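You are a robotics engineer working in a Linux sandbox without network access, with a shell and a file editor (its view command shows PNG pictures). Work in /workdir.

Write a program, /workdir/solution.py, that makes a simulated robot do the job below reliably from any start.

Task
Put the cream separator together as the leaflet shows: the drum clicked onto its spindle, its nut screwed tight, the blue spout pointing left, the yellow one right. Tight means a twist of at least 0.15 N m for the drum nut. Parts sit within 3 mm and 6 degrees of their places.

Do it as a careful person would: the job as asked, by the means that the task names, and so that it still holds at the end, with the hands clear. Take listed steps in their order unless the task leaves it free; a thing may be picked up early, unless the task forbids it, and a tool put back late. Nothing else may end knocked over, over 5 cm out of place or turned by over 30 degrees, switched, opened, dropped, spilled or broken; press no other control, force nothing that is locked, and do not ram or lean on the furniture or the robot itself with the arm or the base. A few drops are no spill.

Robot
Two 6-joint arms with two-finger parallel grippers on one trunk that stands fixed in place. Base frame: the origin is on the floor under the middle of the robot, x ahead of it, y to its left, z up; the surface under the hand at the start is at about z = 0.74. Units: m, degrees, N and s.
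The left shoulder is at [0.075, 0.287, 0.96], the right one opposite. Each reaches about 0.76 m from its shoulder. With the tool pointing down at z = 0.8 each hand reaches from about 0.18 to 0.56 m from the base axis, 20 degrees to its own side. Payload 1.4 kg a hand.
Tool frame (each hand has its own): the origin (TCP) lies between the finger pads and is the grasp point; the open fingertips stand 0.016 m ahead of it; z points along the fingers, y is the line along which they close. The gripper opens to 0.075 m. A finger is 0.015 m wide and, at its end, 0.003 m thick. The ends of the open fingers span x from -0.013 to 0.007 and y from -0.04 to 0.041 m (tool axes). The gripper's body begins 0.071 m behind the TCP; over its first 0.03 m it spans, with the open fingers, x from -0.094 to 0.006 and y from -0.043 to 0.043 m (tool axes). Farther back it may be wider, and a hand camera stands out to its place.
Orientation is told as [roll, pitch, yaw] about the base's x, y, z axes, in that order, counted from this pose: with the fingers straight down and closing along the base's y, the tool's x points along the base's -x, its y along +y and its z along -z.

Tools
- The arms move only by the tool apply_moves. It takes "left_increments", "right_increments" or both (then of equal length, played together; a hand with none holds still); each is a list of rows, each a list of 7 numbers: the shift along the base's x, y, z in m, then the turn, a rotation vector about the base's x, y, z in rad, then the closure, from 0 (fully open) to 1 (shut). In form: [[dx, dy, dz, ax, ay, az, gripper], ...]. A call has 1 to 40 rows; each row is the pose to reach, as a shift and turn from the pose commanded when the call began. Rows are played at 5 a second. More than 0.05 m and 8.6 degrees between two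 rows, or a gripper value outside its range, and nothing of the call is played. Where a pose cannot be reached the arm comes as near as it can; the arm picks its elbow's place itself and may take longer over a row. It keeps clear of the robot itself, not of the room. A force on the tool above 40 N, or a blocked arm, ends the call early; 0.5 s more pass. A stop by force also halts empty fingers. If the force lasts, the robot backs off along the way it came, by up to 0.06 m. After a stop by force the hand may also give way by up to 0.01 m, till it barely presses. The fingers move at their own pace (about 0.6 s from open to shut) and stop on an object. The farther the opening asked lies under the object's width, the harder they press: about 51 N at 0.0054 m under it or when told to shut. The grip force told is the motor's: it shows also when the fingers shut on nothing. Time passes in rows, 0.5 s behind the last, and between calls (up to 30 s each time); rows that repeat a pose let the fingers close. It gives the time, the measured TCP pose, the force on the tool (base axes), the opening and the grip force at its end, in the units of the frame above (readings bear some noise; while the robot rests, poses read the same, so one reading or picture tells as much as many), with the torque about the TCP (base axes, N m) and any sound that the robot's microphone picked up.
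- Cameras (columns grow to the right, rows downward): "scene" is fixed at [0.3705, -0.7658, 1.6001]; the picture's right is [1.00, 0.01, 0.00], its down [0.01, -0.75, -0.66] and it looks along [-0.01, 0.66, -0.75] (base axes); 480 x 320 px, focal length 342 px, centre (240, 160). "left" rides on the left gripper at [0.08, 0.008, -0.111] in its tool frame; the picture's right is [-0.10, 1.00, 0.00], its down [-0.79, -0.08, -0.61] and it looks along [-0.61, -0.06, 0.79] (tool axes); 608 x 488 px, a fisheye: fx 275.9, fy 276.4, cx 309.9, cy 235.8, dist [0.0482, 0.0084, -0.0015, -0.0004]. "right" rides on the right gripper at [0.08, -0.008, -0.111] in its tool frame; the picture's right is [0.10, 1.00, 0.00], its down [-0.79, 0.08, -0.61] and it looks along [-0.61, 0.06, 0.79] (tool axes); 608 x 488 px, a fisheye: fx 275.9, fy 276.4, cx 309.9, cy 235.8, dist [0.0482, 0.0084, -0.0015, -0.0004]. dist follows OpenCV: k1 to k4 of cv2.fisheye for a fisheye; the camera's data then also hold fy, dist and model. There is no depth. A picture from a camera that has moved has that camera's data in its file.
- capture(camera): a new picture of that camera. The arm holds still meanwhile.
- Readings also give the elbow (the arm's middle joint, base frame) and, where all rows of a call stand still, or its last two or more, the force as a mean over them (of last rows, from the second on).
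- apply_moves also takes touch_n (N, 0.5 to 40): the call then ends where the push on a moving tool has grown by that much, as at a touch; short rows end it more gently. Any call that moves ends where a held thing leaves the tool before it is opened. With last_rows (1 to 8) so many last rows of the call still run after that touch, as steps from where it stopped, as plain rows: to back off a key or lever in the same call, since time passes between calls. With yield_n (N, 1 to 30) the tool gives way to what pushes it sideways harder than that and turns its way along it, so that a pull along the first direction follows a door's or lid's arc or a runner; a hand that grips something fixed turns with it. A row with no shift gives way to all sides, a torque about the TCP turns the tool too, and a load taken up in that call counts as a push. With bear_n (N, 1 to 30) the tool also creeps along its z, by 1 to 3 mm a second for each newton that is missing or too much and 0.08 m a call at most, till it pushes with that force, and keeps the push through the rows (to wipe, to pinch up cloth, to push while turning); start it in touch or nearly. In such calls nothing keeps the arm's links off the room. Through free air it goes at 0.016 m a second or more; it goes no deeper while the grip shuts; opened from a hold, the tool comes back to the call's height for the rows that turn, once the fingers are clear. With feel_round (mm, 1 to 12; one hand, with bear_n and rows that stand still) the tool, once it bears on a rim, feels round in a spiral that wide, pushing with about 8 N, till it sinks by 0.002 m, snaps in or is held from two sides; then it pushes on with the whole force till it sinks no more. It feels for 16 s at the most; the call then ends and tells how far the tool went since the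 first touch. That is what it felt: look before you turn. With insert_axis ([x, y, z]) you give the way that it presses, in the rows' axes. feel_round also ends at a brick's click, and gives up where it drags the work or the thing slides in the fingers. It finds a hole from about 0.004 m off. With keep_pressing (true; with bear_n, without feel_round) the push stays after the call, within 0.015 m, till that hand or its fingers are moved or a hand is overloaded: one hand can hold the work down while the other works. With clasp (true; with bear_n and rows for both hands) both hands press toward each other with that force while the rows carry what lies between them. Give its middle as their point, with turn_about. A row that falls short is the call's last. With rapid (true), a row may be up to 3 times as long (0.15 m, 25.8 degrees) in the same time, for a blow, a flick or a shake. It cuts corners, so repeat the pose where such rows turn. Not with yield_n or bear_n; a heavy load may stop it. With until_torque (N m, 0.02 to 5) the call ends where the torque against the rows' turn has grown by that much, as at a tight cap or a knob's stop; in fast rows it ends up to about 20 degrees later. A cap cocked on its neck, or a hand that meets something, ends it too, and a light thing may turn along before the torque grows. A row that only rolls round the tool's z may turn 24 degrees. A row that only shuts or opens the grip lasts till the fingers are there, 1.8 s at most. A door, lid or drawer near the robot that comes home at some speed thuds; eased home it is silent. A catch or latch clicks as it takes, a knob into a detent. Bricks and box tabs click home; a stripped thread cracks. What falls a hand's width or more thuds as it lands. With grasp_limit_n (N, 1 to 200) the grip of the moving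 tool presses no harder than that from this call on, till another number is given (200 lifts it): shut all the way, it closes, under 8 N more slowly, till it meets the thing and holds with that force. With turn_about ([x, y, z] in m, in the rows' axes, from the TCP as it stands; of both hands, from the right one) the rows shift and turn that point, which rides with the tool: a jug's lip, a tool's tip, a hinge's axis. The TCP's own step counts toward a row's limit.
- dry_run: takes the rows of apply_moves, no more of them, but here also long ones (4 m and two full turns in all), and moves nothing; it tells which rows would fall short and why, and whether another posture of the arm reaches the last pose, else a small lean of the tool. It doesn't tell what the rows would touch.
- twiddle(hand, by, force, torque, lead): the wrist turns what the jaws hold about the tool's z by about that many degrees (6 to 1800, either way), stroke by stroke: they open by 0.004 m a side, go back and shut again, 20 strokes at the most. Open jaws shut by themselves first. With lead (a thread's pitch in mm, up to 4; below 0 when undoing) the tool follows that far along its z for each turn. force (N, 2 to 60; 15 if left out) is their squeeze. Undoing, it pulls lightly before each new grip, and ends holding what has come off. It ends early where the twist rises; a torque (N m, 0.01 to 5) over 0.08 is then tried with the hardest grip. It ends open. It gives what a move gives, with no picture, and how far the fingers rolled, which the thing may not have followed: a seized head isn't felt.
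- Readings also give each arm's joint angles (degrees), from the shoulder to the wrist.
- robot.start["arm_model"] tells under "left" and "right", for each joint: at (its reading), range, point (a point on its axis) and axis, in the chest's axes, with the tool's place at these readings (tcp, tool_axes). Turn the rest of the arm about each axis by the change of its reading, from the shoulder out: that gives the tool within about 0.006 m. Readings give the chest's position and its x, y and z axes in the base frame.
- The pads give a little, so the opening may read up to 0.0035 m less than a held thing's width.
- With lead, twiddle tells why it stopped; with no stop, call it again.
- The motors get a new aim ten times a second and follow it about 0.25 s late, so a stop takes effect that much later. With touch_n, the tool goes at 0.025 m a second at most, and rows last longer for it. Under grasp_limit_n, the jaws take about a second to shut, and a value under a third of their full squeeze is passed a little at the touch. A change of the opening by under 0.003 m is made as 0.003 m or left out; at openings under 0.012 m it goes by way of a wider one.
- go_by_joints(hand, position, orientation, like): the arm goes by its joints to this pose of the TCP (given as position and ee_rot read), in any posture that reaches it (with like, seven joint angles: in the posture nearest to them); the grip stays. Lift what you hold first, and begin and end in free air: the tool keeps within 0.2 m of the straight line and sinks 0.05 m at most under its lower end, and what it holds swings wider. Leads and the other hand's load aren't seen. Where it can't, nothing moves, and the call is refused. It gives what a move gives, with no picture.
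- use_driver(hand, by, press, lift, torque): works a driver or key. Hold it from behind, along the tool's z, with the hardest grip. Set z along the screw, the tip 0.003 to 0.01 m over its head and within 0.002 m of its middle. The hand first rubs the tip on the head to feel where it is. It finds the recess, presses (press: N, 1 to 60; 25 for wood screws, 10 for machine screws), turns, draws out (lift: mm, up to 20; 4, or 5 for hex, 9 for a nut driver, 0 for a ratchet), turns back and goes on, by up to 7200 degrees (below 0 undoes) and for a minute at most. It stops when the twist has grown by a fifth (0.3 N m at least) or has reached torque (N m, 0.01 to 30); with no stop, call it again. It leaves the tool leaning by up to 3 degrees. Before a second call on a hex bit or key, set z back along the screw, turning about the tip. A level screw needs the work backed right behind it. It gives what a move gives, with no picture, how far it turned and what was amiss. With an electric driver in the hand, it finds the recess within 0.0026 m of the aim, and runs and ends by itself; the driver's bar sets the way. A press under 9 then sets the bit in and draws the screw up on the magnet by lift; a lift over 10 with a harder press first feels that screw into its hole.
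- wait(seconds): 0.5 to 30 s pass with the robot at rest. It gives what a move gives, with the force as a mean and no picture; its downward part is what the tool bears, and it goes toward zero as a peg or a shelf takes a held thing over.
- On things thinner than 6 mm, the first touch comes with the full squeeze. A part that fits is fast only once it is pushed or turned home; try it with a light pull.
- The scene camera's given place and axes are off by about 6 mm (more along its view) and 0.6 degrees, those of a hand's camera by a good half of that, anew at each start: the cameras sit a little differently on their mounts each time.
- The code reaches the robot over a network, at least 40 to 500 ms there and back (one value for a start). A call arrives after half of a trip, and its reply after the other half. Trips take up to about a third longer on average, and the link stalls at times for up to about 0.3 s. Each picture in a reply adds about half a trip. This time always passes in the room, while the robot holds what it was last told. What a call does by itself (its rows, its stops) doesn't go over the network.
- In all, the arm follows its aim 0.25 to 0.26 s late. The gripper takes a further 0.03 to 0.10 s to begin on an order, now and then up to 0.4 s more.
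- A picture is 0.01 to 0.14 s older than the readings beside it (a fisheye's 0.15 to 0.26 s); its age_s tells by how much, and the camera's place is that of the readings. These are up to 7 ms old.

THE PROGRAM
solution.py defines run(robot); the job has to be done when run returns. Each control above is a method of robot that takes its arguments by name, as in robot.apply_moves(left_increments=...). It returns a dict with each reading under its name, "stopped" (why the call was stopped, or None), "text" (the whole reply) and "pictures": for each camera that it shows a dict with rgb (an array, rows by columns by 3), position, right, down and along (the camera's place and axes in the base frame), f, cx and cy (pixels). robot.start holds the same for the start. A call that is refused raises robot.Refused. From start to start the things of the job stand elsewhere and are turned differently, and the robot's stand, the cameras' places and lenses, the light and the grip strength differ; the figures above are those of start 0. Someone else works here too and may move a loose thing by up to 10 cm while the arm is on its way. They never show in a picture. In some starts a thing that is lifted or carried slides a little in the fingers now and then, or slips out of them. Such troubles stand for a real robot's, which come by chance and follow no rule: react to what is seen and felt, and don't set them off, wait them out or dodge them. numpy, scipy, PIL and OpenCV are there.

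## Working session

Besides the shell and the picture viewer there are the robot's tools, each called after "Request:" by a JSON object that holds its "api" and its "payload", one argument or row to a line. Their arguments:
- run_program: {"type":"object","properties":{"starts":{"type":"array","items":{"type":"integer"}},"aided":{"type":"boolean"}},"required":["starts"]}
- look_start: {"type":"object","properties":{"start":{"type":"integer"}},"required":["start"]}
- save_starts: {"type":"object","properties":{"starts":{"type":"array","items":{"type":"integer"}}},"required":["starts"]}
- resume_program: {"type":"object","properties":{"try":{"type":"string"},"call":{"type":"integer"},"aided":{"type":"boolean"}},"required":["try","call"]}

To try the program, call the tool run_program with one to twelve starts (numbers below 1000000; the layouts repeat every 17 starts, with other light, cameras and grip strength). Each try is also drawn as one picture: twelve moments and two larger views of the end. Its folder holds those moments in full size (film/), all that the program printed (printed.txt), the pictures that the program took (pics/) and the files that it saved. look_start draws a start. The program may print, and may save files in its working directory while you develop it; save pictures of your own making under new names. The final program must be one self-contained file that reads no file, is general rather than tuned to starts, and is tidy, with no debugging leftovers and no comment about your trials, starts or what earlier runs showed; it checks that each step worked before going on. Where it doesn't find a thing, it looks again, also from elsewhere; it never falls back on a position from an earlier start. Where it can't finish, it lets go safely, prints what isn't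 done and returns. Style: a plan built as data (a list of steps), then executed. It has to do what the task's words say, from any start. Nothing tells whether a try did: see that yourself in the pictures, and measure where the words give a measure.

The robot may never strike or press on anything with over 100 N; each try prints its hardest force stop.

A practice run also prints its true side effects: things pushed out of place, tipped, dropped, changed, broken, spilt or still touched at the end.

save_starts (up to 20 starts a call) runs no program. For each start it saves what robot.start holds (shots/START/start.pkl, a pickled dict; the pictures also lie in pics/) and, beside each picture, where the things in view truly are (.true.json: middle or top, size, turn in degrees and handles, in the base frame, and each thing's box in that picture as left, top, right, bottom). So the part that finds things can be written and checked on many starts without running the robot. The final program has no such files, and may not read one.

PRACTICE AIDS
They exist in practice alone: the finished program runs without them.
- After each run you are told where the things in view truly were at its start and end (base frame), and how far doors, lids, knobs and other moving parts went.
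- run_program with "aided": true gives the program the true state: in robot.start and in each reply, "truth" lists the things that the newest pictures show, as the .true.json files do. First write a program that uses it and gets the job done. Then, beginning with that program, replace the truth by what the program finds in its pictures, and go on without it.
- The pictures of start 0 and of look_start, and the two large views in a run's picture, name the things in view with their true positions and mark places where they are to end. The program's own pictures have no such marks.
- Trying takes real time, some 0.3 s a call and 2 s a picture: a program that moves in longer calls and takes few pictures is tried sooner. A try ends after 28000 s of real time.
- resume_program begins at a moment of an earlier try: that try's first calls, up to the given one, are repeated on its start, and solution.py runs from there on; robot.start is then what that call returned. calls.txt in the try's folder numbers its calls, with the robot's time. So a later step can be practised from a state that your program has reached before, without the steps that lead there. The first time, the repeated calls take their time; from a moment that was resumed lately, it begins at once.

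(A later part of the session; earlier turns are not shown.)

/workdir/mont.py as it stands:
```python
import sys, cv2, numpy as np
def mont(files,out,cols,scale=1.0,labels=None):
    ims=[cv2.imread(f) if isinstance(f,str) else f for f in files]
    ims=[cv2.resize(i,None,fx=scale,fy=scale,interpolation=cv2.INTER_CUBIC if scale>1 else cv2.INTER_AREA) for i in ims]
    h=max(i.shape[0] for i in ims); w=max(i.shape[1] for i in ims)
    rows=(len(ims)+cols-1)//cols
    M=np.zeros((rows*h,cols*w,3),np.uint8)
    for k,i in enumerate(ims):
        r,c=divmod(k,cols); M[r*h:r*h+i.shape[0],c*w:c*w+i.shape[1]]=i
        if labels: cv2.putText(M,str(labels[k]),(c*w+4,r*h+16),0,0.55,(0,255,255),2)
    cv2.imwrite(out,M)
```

View /workdir/v/a.png

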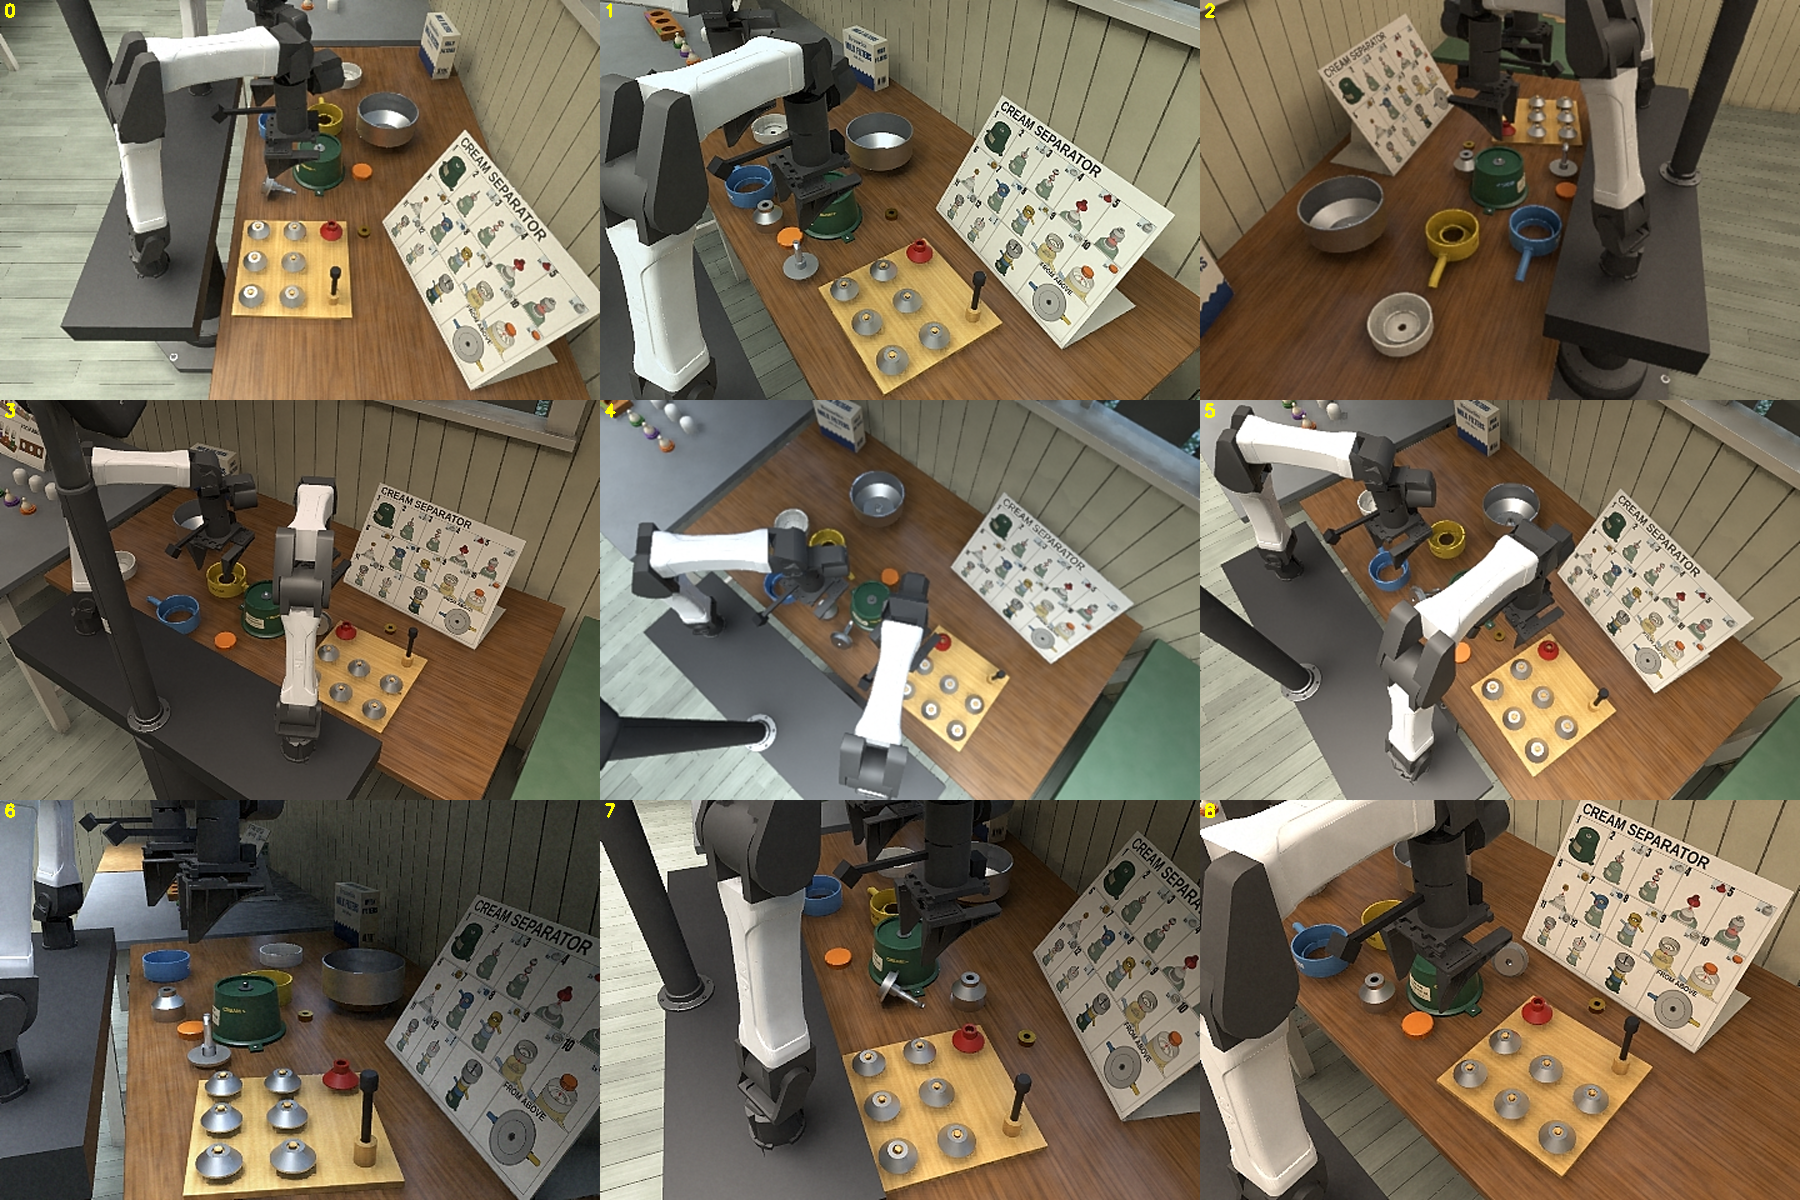

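View /workdir/v/b.png

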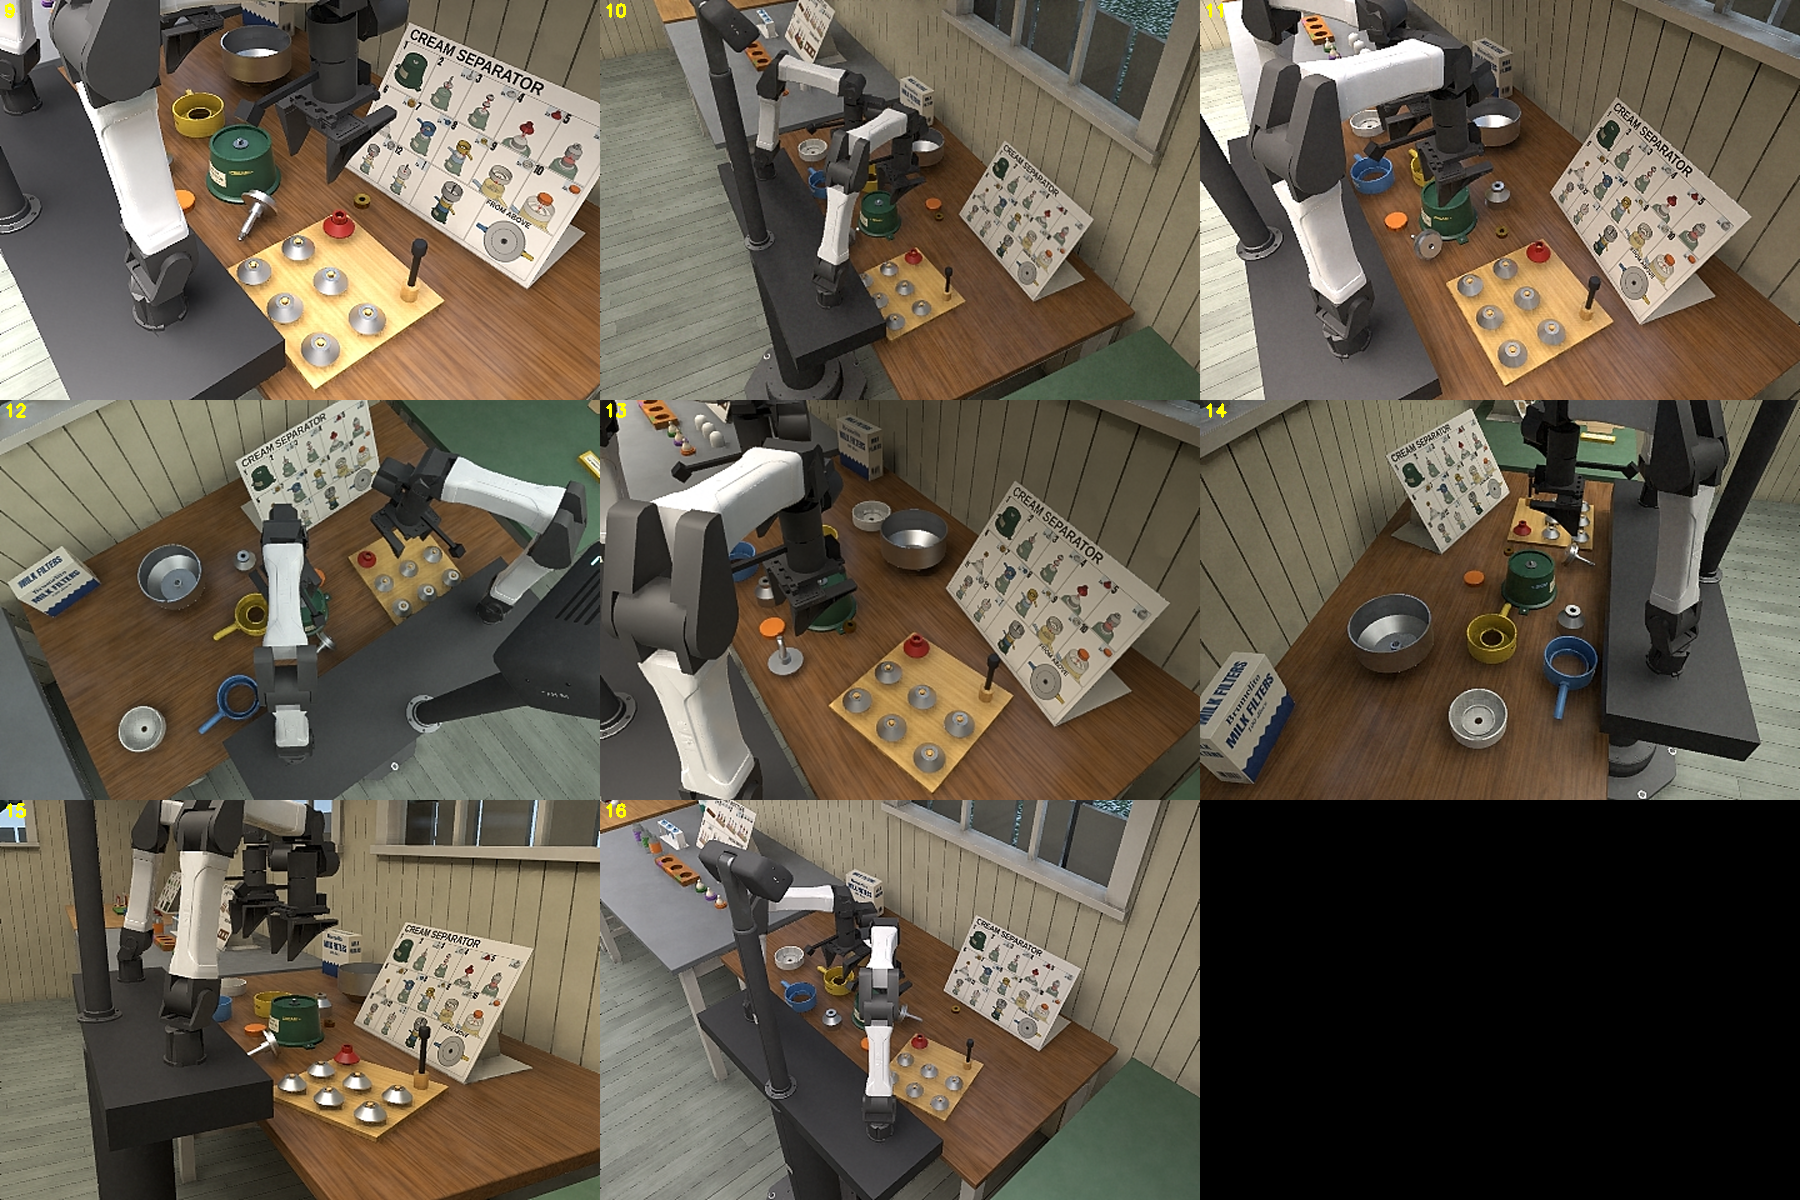

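```bash
cd /workdir; cat > kin.py <<'E'
import numpy as np, pickle, json, cv2
from scipy.spatial.transform import Rotation as Rot
R0=np.diag([-1.,1,-1])
def rot_of(rpy): return Rot.from_euler('xyz',rpy,degrees=True).as_matrix()@R0
def ray(p,uv):
    uv=np.atleast_2d(np.array(uv,float))
    x=(uv[:,0]-p['cx'])/p['f']; y=(uv[:,1]-p['cy'])/p.get('fy',p['f'])
    if p.get('model')=='fisheye':
        td=np.hypot(x,y); k=p['dist']; t=td.copy()
        for _ in range(8):
            t=td/(1+k[0]*t**2+k[1]*t**4+k[2]*t**6+k[3]*t**8)
        s=np.sin(t)/np.maximum(td,1e-9); d=np.stack([x*s,y*s,np.cos(t)],1)
    else: d=np.stack([x,y,np.ones_like(x)],1)
    M=np.array([p['right'],p['down'],p['along']])
    d=d@M; return d/np.linalg.norm(d,axis=1)[:,None]
def onz(p,uv,z):
    d=ray(p,uv); o=np.array(p['position']); return o+d*((z-o[2])/d[:,2])[:,None]
def proj(p,X):
    X=np.atleast_2d(X); M=np.array([p['right'],p['down'],p['along']]); c=(X-np.array(p['position']))@M.T
    if p.get('model')=='fisheye':
        r=np.hypot(c[:,0],c[:,1]); t=np.arctan2(r,c[:,2]); k=p['dist']
        td=t*(1+k[0]*t**2+k[1]*t**4+k[2]*t**6+k[3]*t**8); s=td/np.maximum(r,1e-9)
        return np.stack([p['cx']+p['f']*c[:,0]*s,p['cy']+p['fy']*c[:,1]*s],1)
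    return np.stack([p['cx']+p['f']*c[:,0]/c[:,2],p['cy']+p['f']*c[:,1]/c[:,2]],1)
E
python3 - <<'E'
from kin import *
d=pickle.load(open('shots/0/start.pkl','rb')); p=d['pictures']['scene']
print(onz(p,np.array([[385,222],[474,388],[558,360]])/1.25,0.74))
print(onz(p,np.array([[232,316],[352,318],[349,221],[245,221]])/1.25,0.752))
print(onz(p,np.array([[318,148]])/1.25,0.83))
for s in [0,1]:
  d=pickle.load(open(f'shots/{s}/start.pkl','rb'))
  for h in ['left','right']:
    m=d['arm_model'][h]; print(m['at']); print(np.array(m['point'])); print(np.array(m['axis'])); print(m['tcp'])
    P=np.array(m['point']); print(np.linalg.norm(np.diff(P,axis=0),axis=1))
E
```

```text
[[ 0.58107047 -0.07533541  0.74      ]
 [ 0.70377023 -0.48457449  0.74      ]
 [ 0.88736592 -0.42809012  0.74      ]]
[[ 0.22029904 -0.34599281  0.752     ]
 [ 0.47638358 -0.34763882  0.752     ]
 [ 0.48706977 -0.08276655  0.752     ]
 [ 0.22286949 -0.08580516  0.752     ]]
[[0.40897772 0.10611824 0.83      ]]
[40.64, 9.4, 0.0, 89.96, 80.05, 90.34, 40.11]
[[ 0.06    0.3    -0.0409]
 [ 0.0752  0.287   0.    ]
 [ 0.0752  0.287   0.    ]
 [ 0.1079  0.2589  0.2605]
 [ 0.2987  0.0951  0.2798]
 [ 0.3293  0.0689  0.2062]
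 [ 0.2997  0.0945  0.1705]]
[[ 0.      0.     -1.    ]
 [ 0.6512  0.7589  0.    ]
 [ 0.      0.      0.    ]
 [ 0.6512  0.7589  0.    ]
 [ 0.6512  0.7589  0.    ]
 [ 0.7588 -0.6512  0.0101]
 [-0.0116  0.002   0.9999]]
[0.2573, 0.0947, 0.039]
[0.04552856 0.         0.26404384 0.25220541 0.08390328 0.05297178]
[29.17, 12.11, 0.0, 86.94, 80.64, 89.53, 28.55]
[[ 0.06   -0.3    -0.0409]
 [ 0.0775 -0.2902  0.    ]
 [ 0.0775 -0.2902  0.    ]
 [ 0.1258 -0.2632  0.2581]
 [ 0.3453 -0.1407  0.2789]
 [ 0.3802 -0.1213  0.2051]
 [ 0.3457 -0.1402  0.1696]]
[[ 0.000e+00  0.000e+00  1.000e+00]
 [-4.874e-01  8.732e-01  0.000e+00]
 [ 0.000e+00  0.000e+00  0.000e+00]
 [-4.874e-01  8.732e-01  0.000e+00]
 [-4.874e-01  8.732e-01  0.000e+00]
 [-8.732e-01 -4.874e-01 -5.500e-03]
 [ 8.000e-04  9.800e-03 -1.000e+00]]
[0.3018, -0.1394, 0.0385]
[0.04555327 0.         0.26396496 0.25222835 0.08390953 0.05298783]
[27.26, 8.82, 0.0, 90.72, 80.06, 89.41, 26.83]
[[ 0.06    0.3    -0.0409]
 [ 0.0778  0.2908  0.    ]
 [ 0.0778  0.2908  0.    ]
 [ 0.1137  0.2723  0.2609]
 [ 0.3374  0.1571  0.2795]
 [ 0.373   0.1388  0.2057]
 [ 0.3379  0.1564  0.1702]]
[[ 0.      0.     -1.    ]
 [ 0.458   0.889   0.    ]
 [ 0.      0.      0.    ]
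 [ 0.458   0.889   0.    ]
 [ 0.458   0.889   0.    ]
 [ 0.8889 -0.458   0.0071]
 [-0.0015  0.0125  0.9999]]
[0.2941, 0.1551, 0.0391]
[0.04554437 0.         0.26400733 0.25230674 0.08395648 0.05293411]
[31.31, 15.85, 0.0, 82.06, 81.74, 89.93, 30.59]
[[ 0.06   -0.3    -0.0409]
 [ 0.0771 -0.2896  0.    ]
 [ 0.0771 -0.2896  0.    ]
 [ 0.1387 -0.2521  0.254 ]
 [ 0.3531 -0.1217  0.2797]
 [ 0.3872 -0.101   0.2059]
 [ 0.3536 -0.1213  0.1704]]
[[ 0.      0.      1.    ]
 [-0.5197  0.8544  0.    ]
 [ 0.      0.      0.    ]
 [-0.5197  0.8544  0.    ]
 [-0.5197  0.8544  0.    ]
 [-0.8543 -0.5197 -0.0061]
 [ 0.0045  0.0043 -1.    ]]
[0.3102, -0.1213, 0.0392]
[0.04553438 0.         0.26403941 0.25225386 0.08389124 0.05292731]
```

```bash
cd /workdir; cat > solution.py <<'E'
import numpy as np
from scipy.spatial.transform import Rotation as Rot
R0=np.diag([-1.,1,-1])
def rot_of(rpy): return Rot.from_euler('xyz',rpy,degrees=True).as_matrix()@R0
def run(robot):
    s=robot.start
    cmd={h:[np.array(s[h+'_position']),rot_of(s[h+'_ee_rot'])] for h in ('left','right')}
    def go(h,p,R,g=0):
        p0,Ra=cmd[h]; d=np.array(p)-p0; w=Rot.from_matrix(R@Ra.T).as_rotvec()
        n=int(max(np.linalg.norm(d)/0.03,np.linalg.norm(w)/0.12))+1
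        rows=[list(d*(i+1)/n)+list(w*(i+1)/n)+[g] for i in range(n)]
        rows+=[rows[-1]]*2
        r=robot.apply_moves(**{h+'_increments':rows}); cmd[h]=[np.array(p),R]
        print('CMD',np.round(p,4),np.round(Rot.from_matrix(R@R0).as_euler('xyz',degrees=True),1)); print(r['text']); print(list(r.keys()), list(r.get('pictures',{}).keys()))
        return r
    def ori(yaw,pitch): return Rot.from_euler('yz',[-pitch,yaw],degrees=True).as_matrix()@R0
    go('right',[0.55,-0.31,1.03],ori(16,55))
    r=robot.capture(camera='right'); print(r)
    for p in ([0.62,-0.18,0.96],[0.65,-0.29,0.96],[0.68,-0.39,0.96],[0.64,-0.40,0.89],[0.61,-0.30,0.89],[0.58,-0.19,0.89]):
        go('right',p,ori(16,45))
        robot.capture(camera='right')
E
```

```text
(no output)
```

Request:
{"api": "run_program", "payload": {
  "starts": [0],
  "aided": true
}}

```text
start 0: the program ran to its end; ended at 17 s after 14 calls; force stops 0; side effects: none; picture: runs/003_start0/film.png
truly, at the start (base frame, m): cone disc middle [0.255, -0.142, 0.771], turned -91.0 degrees; cone disc middle [0.253, -0.23, 0.771], turned -91.0 degrees; cone disc middle [0.252, -0.318, 0.771], turned -91.0 degrees; cone disc middle [0.343, -0.144, 0.771], turned -91.0 degrees; cone disc middle [0.341, -0.232, 0.771], turned -91.0 degrees; cone disc middle [0.34, -0.32, 0.771], turned -91.0 degrees; top disc middle [0.431, -0.145, 0.777], turned -91.0 degrees; drum hood middle [0.281, 0.127, 0.769], turned 82.0 degrees; skim spout middle [0.282, 0.287, 0.765], turned 91.0 degrees; cream spout middle [0.423, 0.311, 0.765], turned 93.0 degrees; float chamber middle [0.503, 0.524, 0.758], turned 24.0 degrees; milk float middle [0.524, 0.069, 0.748], turned -125.0 degrees; milk tank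 middle [0.603, 0.228, 0.79], turned -100.0 degrees; tank stopper middle [0.428, -0.321, 0.813], turned -91.0 degrees; drum bottom middle [0.3, -0.002, 0.762], turned -9.0 degrees; drum nut middle [0.512, -0.134, 0.746], turned -156.0 degrees
truly, at the end (base frame, m): cone disc middle [0.255, -0.142, 0.771], turned -91.0 degrees; cone disc middle [0.253, -0.23, 0.771], turned -91.0 degrees; cone disc middle [0.252, -0.318, 0.771], turned -91.0 degrees; cone disc middle [0.343, -0.144, 0.771], turned -91.0 degrees; cone disc middle [0.341, -0.232, 0.771], turned -91.0 degrees; cone disc middle [0.34, -0.32, 0.771], turned -91.0 degrees; top disc middle [0.431, -0.145, 0.777], turned -91.0 degrees; drum hood middle [0.281, 0.127, 0.769], turned 82.0 degrees; skim spout middle [0.282, 0.287, 0.765], turned 91.0 degrees; cream spout middle [0.423, 0.311, 0.765], turned 93.0 degrees; float chamber middle [0.503, 0.524, 0.758], turned 24.0 degrees; milk float middle [0.524, 0.069, 0.748], turned -125.0 degrees; milk tank middle [0.603, 0.228, 0.79], turned -100.0 degrees; tank stopper middle [0.428, -0.321, 0.813], turned -91.0 degrees; drum bottom middle [0.3, -0.002, 0.762], turned -9.0 degrees; drum nut middle [0.512, -0.134, 0.746], turned -156.0 degrees
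0.1, -0.4]
left_mean force: [-0.31, 0.15, -0.21]
left_ft_torque: [-0.02, 0.03, 0.01]
left_width: 0.075
left_grip_force: 0.1
left_joint angles: [40.6, 9.4, 0.0, 90.0, 80.0, 90.3, 40.1]
left_elbow: [0.1077, 0.2589, 1.22]
right_position: [0.6043, -0.2934, 0.876]
right_ee_rot: [0.7, -43.3, 16.4]
right_contact_force: [5.9, -0.3, 0.4]
right_mean force: [6.44, -0.8, -0.53]
right_ft_torque: [-0.01, 0.08, 0.07]
right_width: 0.075
right_grip_force: 0.0
right_joint angles: [-2.3, 37.5, 0.0, 86.4, 14.5, 76.6, -13.8]
right_elbow: [0.2408, -0.3071, 1.1689]
right joints allow a turn about the tool's z of: [130.0, -100.0]
chest position: [-0.0001, -0.0001, 0.96]
chest axes: [[1.0, 0.0, 0.0], [0.0, 1.0, 0.0], [0.0, 0.0, 1.0]]
['stopped', 'text', 't', 'left_position', 'left_ee_rot', 'left_contact_force', 'left_mean force', 'left_ft_torque', 'left_width', 'left_grip_force', 'left_joint angles', 'left_elbow', 'right_position', 'right_ee_rot', 'right_contact_force', 'right_mean force', 'right_ft_torque', 'right_width', 'right_grip_force', 'right_joint angles', 'right_elbow', "right joints allow a turn about the tool's z of", 'chest position', 'chest axes', 'truth', 'pictures'] []
CMD [ 0.58 -0.19  0.89] [  0. -45.  16.]
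t: 16.2
left_position: [0.2573, 0.0948, 0.999]
left_ee_rot: [-0.1, -0.7, -0.5]
left_contact_force: [-0.5, -0.6, 0.1]
left_mean force: [-0.29, 0.05, 0.21]
left_ft_torque: [0.02, 0.01, -0.01]
left_width: 0.075
left_grip_force: 0.2
left_joint angles: [40.6, 9.4, 0.0, 90.0, 80.0, 90.3, 40.1]
left_elbow: [0.1077, 0.2589, 1.22]
right_position: [0.5733, -0.1822, 0.8775]
right_ee_rot: [0.1, -43.1, 16.9]
right_contact_force: [5.9, 1.3, -1.0]
right_mean force: [5.62, 1.01, -0.03]
right_ft_torque: [-0.04, 0.06, 0.07]
right_width: 0.075
right_grip_force: 0.2
right_joint angles: [12.1, 32.8, 0.0, 94.0, 10.2, 86.6, -3.5]
right_elbow: [0.219, -0.266, 1.1819]
right joints allow a turn about the tool's z of: [120.0, -110.0]
chest position: [-0.0001, -0.0001, 0.96]
chest axes: [[1.0, 0.0, 0.0], [0.0, 1.0, 0.0], [0.0, 0.0, 1.0]]
['stopped', 'text', 't', 'left_position', 'left_ee_rot', 'left_contact_force', 'left_mean force', 'left_ft_torque', 'left_width', 'left_grip_force', 'left_joint angles', 'left_elbow', 'right_position', 'right_ee_rot', 'right_contact_force', 'right_mean force', 'right_ft_torque', 'right_width', 'right_grip_force', 'right_joint angles', 'right_elbow', "right joints allow a turn about the tool's z of", 'chest position', 'chest axes', 'truth', 'pictures'] []
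```

```bash
cd /workdir; ls -R runs/003_start0; cat runs/003_start0/calls.txt; grep -E "CMD|right_position|right_ee|right_mean" runs/003_start0/printed.txt | cut -c1-200; sed -n 20,60p runs/003_start0/printed.txt | cut -c1-1500 | head -30
```

```text
runs/003_start0:
calls.txt
film
film.png
pics
printed.txt
solution.py

runs/003_start0/film:
00_0s.png
01_0s.png
02_6s.png
03_6s.png
04_6s.png
05_6s.png
06_12s.png
07_12s.png
08_12s.png
09_12s.png
10_17s.png
11_17s.png

runs/003_start0/pics:
000_left.json
000_left.png
000_right.json
000_right.png
000_scene.json
000_scene.png
002_right.json
002_right.png
005_right.json
005_right.png
007_right.json
007_right.png
009_right.json
009_right.png
012_right.json
012_right.png
014_right.json
014_right.png
016_right.json
016_right.png
1 3.2 s apply_moves
2 3.4 s capture
3 5.8 s apply_moves
4 6.0 s capture
5 8.0 s apply_moves
6 8.2 s capture
7 9.8 s apply_moves
8 10.0 s capture
9 11.8 s apply_moves
10 12.0 s capture
11 14.0 s apply_moves
12 14.2 s capture
13 16.2 s apply_moves
14 16.4 s capture
CMD [ 0.55 -0.31  1.03] [  0. -55.  16.]
right_position: [0.547, -0.3123, 1.0425]
right_ee_rot: [0.0, -55.1, 15.3]
right_mean force: [0.48, 0.13, 2.06]
['stopped', 'text', 't', 'left_position', 'left_ee_rot', 'left_contact_force', 'left_mean force', 'left_ft_torque', 'left_width', 'left_grip_force', 'left_joint angles', 'left_elbow', 'right_position'
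CMD [ 0.62 -0.18  0.96] [  0. -45.  16.]
right_position: [0.62, -0.1811, 0.9672]
right_ee_rot: [-0.3, -46.0, 17.1]
right_mean force: [-6.68, -1.17, -2.5]
['stopped', 'text', 't', 'left_position', 'left_ee_rot', 'left_contact_force', 'left_mean force', 'left_ft_torque', 'left_width', 'left_grip_force', 'left_joint angles', 'left_elbow', 'right_position'
CMD [ 0.65 -0.29  0.96] [  0. -45.  16.]
right_position: [0.6486, -0.2949, 0.9698]
right_ee_rot: [-0.7, -45.9, 15.6]
right_mean force: [-8.41, 0.26, -2.27]
['stopped', 'text', 't', 'left_position', 'left_ee_rot', 'left_contact_force', 'left_mean force', 'left_ft_torque', 'left_width', 'left_grip_force', 'left_joint angles', 'left_elbow', 'right_position'
CMD [ 0.68 -0.39  0.96] [  0. -45.  16.]
right_position: [0.6832, -0.3846, 0.9756]
right_ee_rot: [-2.5, -47.6, 16.5]
['stopped', 'text', 't', 'left_position', 'left_ee_rot', 'left_contact_force', 'left_ft_torque', 'left_width', 'left_grip_force', 'left_joint angles', 'left_elbow', 'right_position', 'right_ee_rot', '
CMD [ 0.64 -0.4   0.89] [  0. -45.  16.]
right_position: [0.6343, -0.3903, 0.8745]
right_ee_rot: [1.2, -42.8, 14.6]
right_mean force: [7.19, -1.68, -0.19]
['stopped', 'text', 't', 'left_position', 'left_ee_rot', 'left_contact_force', 'left_mean force', 'left_ft_torque', 'left_width', 'left_grip_force', 'left_joint angles', 'left_elbow', 'right_position'
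CMD [ 0.61 -0.3   0.89] [  0. -45.  16.]
right_position: [0.6043, -0.2934, 0.876]
right_ee_rot: [0.7, -43.3, 16.4]
right_mean force: [6.44, -0.8, -0.53]
['stopped', 'text', 't', 'left_position', 'left_ee_rot', 'left_contact_force', 'left_mean force', 'left_ft_torque', 'left_width', 'left_grip_force', 'left_joint angles', 'left_elbow', 'right_position'
CMD [ 0.58 -0.19  0.89] [  0. -45.  16.]
right_position: [0.5733, -0.1822, 0.8775]
right_ee_rot: [0.1, -43.1, 16.9]
right_mean force: [5.62, 1.01, -0.03]
['stopped', 'text', 't', 'left_position', 'left_ee_rot', 'left_contact_force', 'left_mean force', 'left_ft_torque', 'left_width', 'left_grip_force', 'left_joint angles', 'left_elbow', 'right_position'
right_elbow: [0.1301, -0.3079, 1.2189]
right joints allow a turn about the tool's z of: [130.0, -100.0]
chest position: [-0.0001, -0.0001, 0.96]
chest axes: [[1.0, 0.0, 0.0], [0.0, 1.0, 0.0], [0.0, 0.0, 1.0]]
['stopped', 'text', 't', 'left_position', 'left_ee_rot', 'left_contact_force', 'left_mean force', 'left_ft_torque', 'left_width', 'left_grip_force', 'left_joint angles', 'left_elbow', 'right_position', 'right_ee_rot', 'right_contact_force', 'right_mean force', 'right_ft_torque', 'right_width', 'right_grip_force', 'right_joint angles', 'right_elbow', "right joints allow a turn about the tool's z of", 'chest position', 'chest axes', 'truth', 'pictures'] []
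{'stopped': None, 'text': 'taken', 'taken': '', 'truth': [{'name': 'cone disc', 'centre': [0.255, -0.142, 0.771], 'size': [0.056, 0.056, 0.018], 'yaw': -91.0, 'tilt': 0, 'foot_top_z': [0.762, 0.78]}, {'name': 'cone disc', 'centre': [0.253, -0.23, 0.771], 'size': [0.056, 0.056, 0.018], 'yaw': -91.0, 'tilt': 0, 'foot_top_z': [0.762, 0.78]}, {'name': 'cone disc', 'centre': [0.252, -0.318, 0.771], 'size': [0.056, 0.056, 0.018], 'yaw': -91.0, 'tilt': 0, 'foot_top_z': [0.762, 0.78]}, {'name': 'cone disc', 'centre': [0.343, -0.144, 0.771], 'size': [0.056, 0.056, 0.018], 'yaw': -91.0, 'tilt': 0, 'foot_top_z': [0.762, 0.78]}, {'name': 'cone disc', 'centre': [0.341, -0.232, 0.771], 'size': [0.056, 0.056, 0.018], 'yaw': -91.0, 'tilt': 0, 'foot_top_z': [0.762, 0.78]}, {'name': 'cone disc', 'centre': [0.34, -0.32, 0.771], 'size': [0.056, 0.056, 0.018], 'yaw': -91.0, 'tilt': 0, 'foot_top_z': [0.762, 0.78]}, {'name': 'top disc', 'centre': [0.431, -0.145, 0.777], 'size': [0.056, 0.056, 0.03], 'yaw': -91.0, 'tilt': 0, 'foot_top_z': [0.762, 0.792]}, {'name': 'drum hood', 'centre': [0.281, 0.127, 0.769], 'size': [0.066, 0.066, 0.058], 'yaw': 82.0, 'tilt': 0, 'foot_top_z': [0.74, 0.798]}, {'name': 'skim spout', 'centre': [0.282, 0.287, 0.765], 'size': [0.188, 0.11, 0.05], 'yaw': 91.0, 'tilt': 0, 'foot_top_z': [0.74, 0.79]}, {'name': 'cream spout', 'centre': [0.423, 0.311, 0.765], 'size': [0.188, 0.11, 0.05], 'yaw': 93.0, 'tilt': 0, 'foot_top_z': [0.74, 0.79]}, {'name': 'float chamber', 'centre':
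        [2, 3, 2],
        [0, 1, 1],
        ...,
        [0, 0, 0],
        [2, 2, 2],
        [4, 4, 5]],

       [[0, 0, 0],
        [0, 1, 0],
        [0, 0, 2],
        ...,
        [0, 0, 1],
        [3, 2, 3],
        [1, 1, 3]],

       [[0, 0, 0],
        [0, 0, 0],
        [0, 0, 1],
        ...,
        [2, 1, 1],
        [2, 0, 0],
        [0, 0, 0]],

       ...,
```

View /workdir/runs/003_start0/film.png

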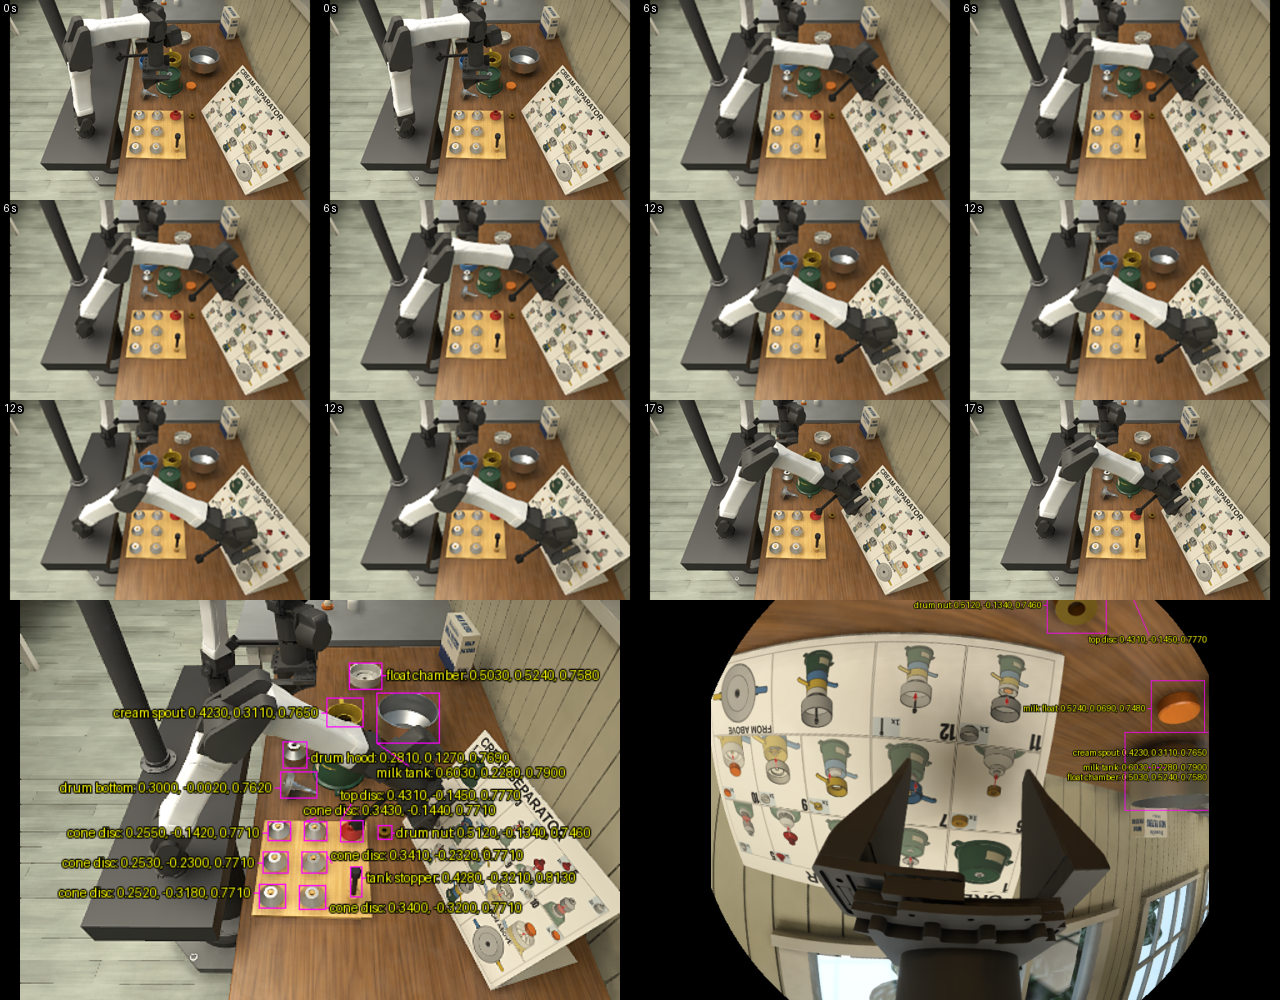

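```bash
cd /workdir; python3 - <<'E'
from kin import *
from mont import mont
outs=[]
for n in ['002','005','007','009','012','014','016']:
    p=json.load(open(f'runs/003_start0/pics/{n}_right.json')); im=cv2.imread(f'runs/003_start0/pics/{n}_right.png')
    a=np.array([0.74,0.22,-0.63]); a/=np.linalg.norm(a); r=np.cross(a,[0,0,1]); r/=np.linalg.norm(r); d=np.cross(a,r)
    W,H,f=1200,900,620
    u,v=np.meshgrid(np.arange(W)-W/2,np.arange(H)-H/2)
    X=np.array(p['position'])+(a+u[...,None]/f*r+v[...,None]/f*d).reshape(-1,3)
    m=proj(p,X).reshape(H,W,2).astype(np.float32)
    o=cv2.remap(im,m[...,0],m[...,1],cv2.INTER_LANCZOS4); outs.append(o); cv2.imwrite(f'v/l{n}.png',o)
mont(outs[:4],'v/a.png',2,0.8); mont(outs[4:],'v/b.png',2,0.8)
E
```

```text
(no output)
```

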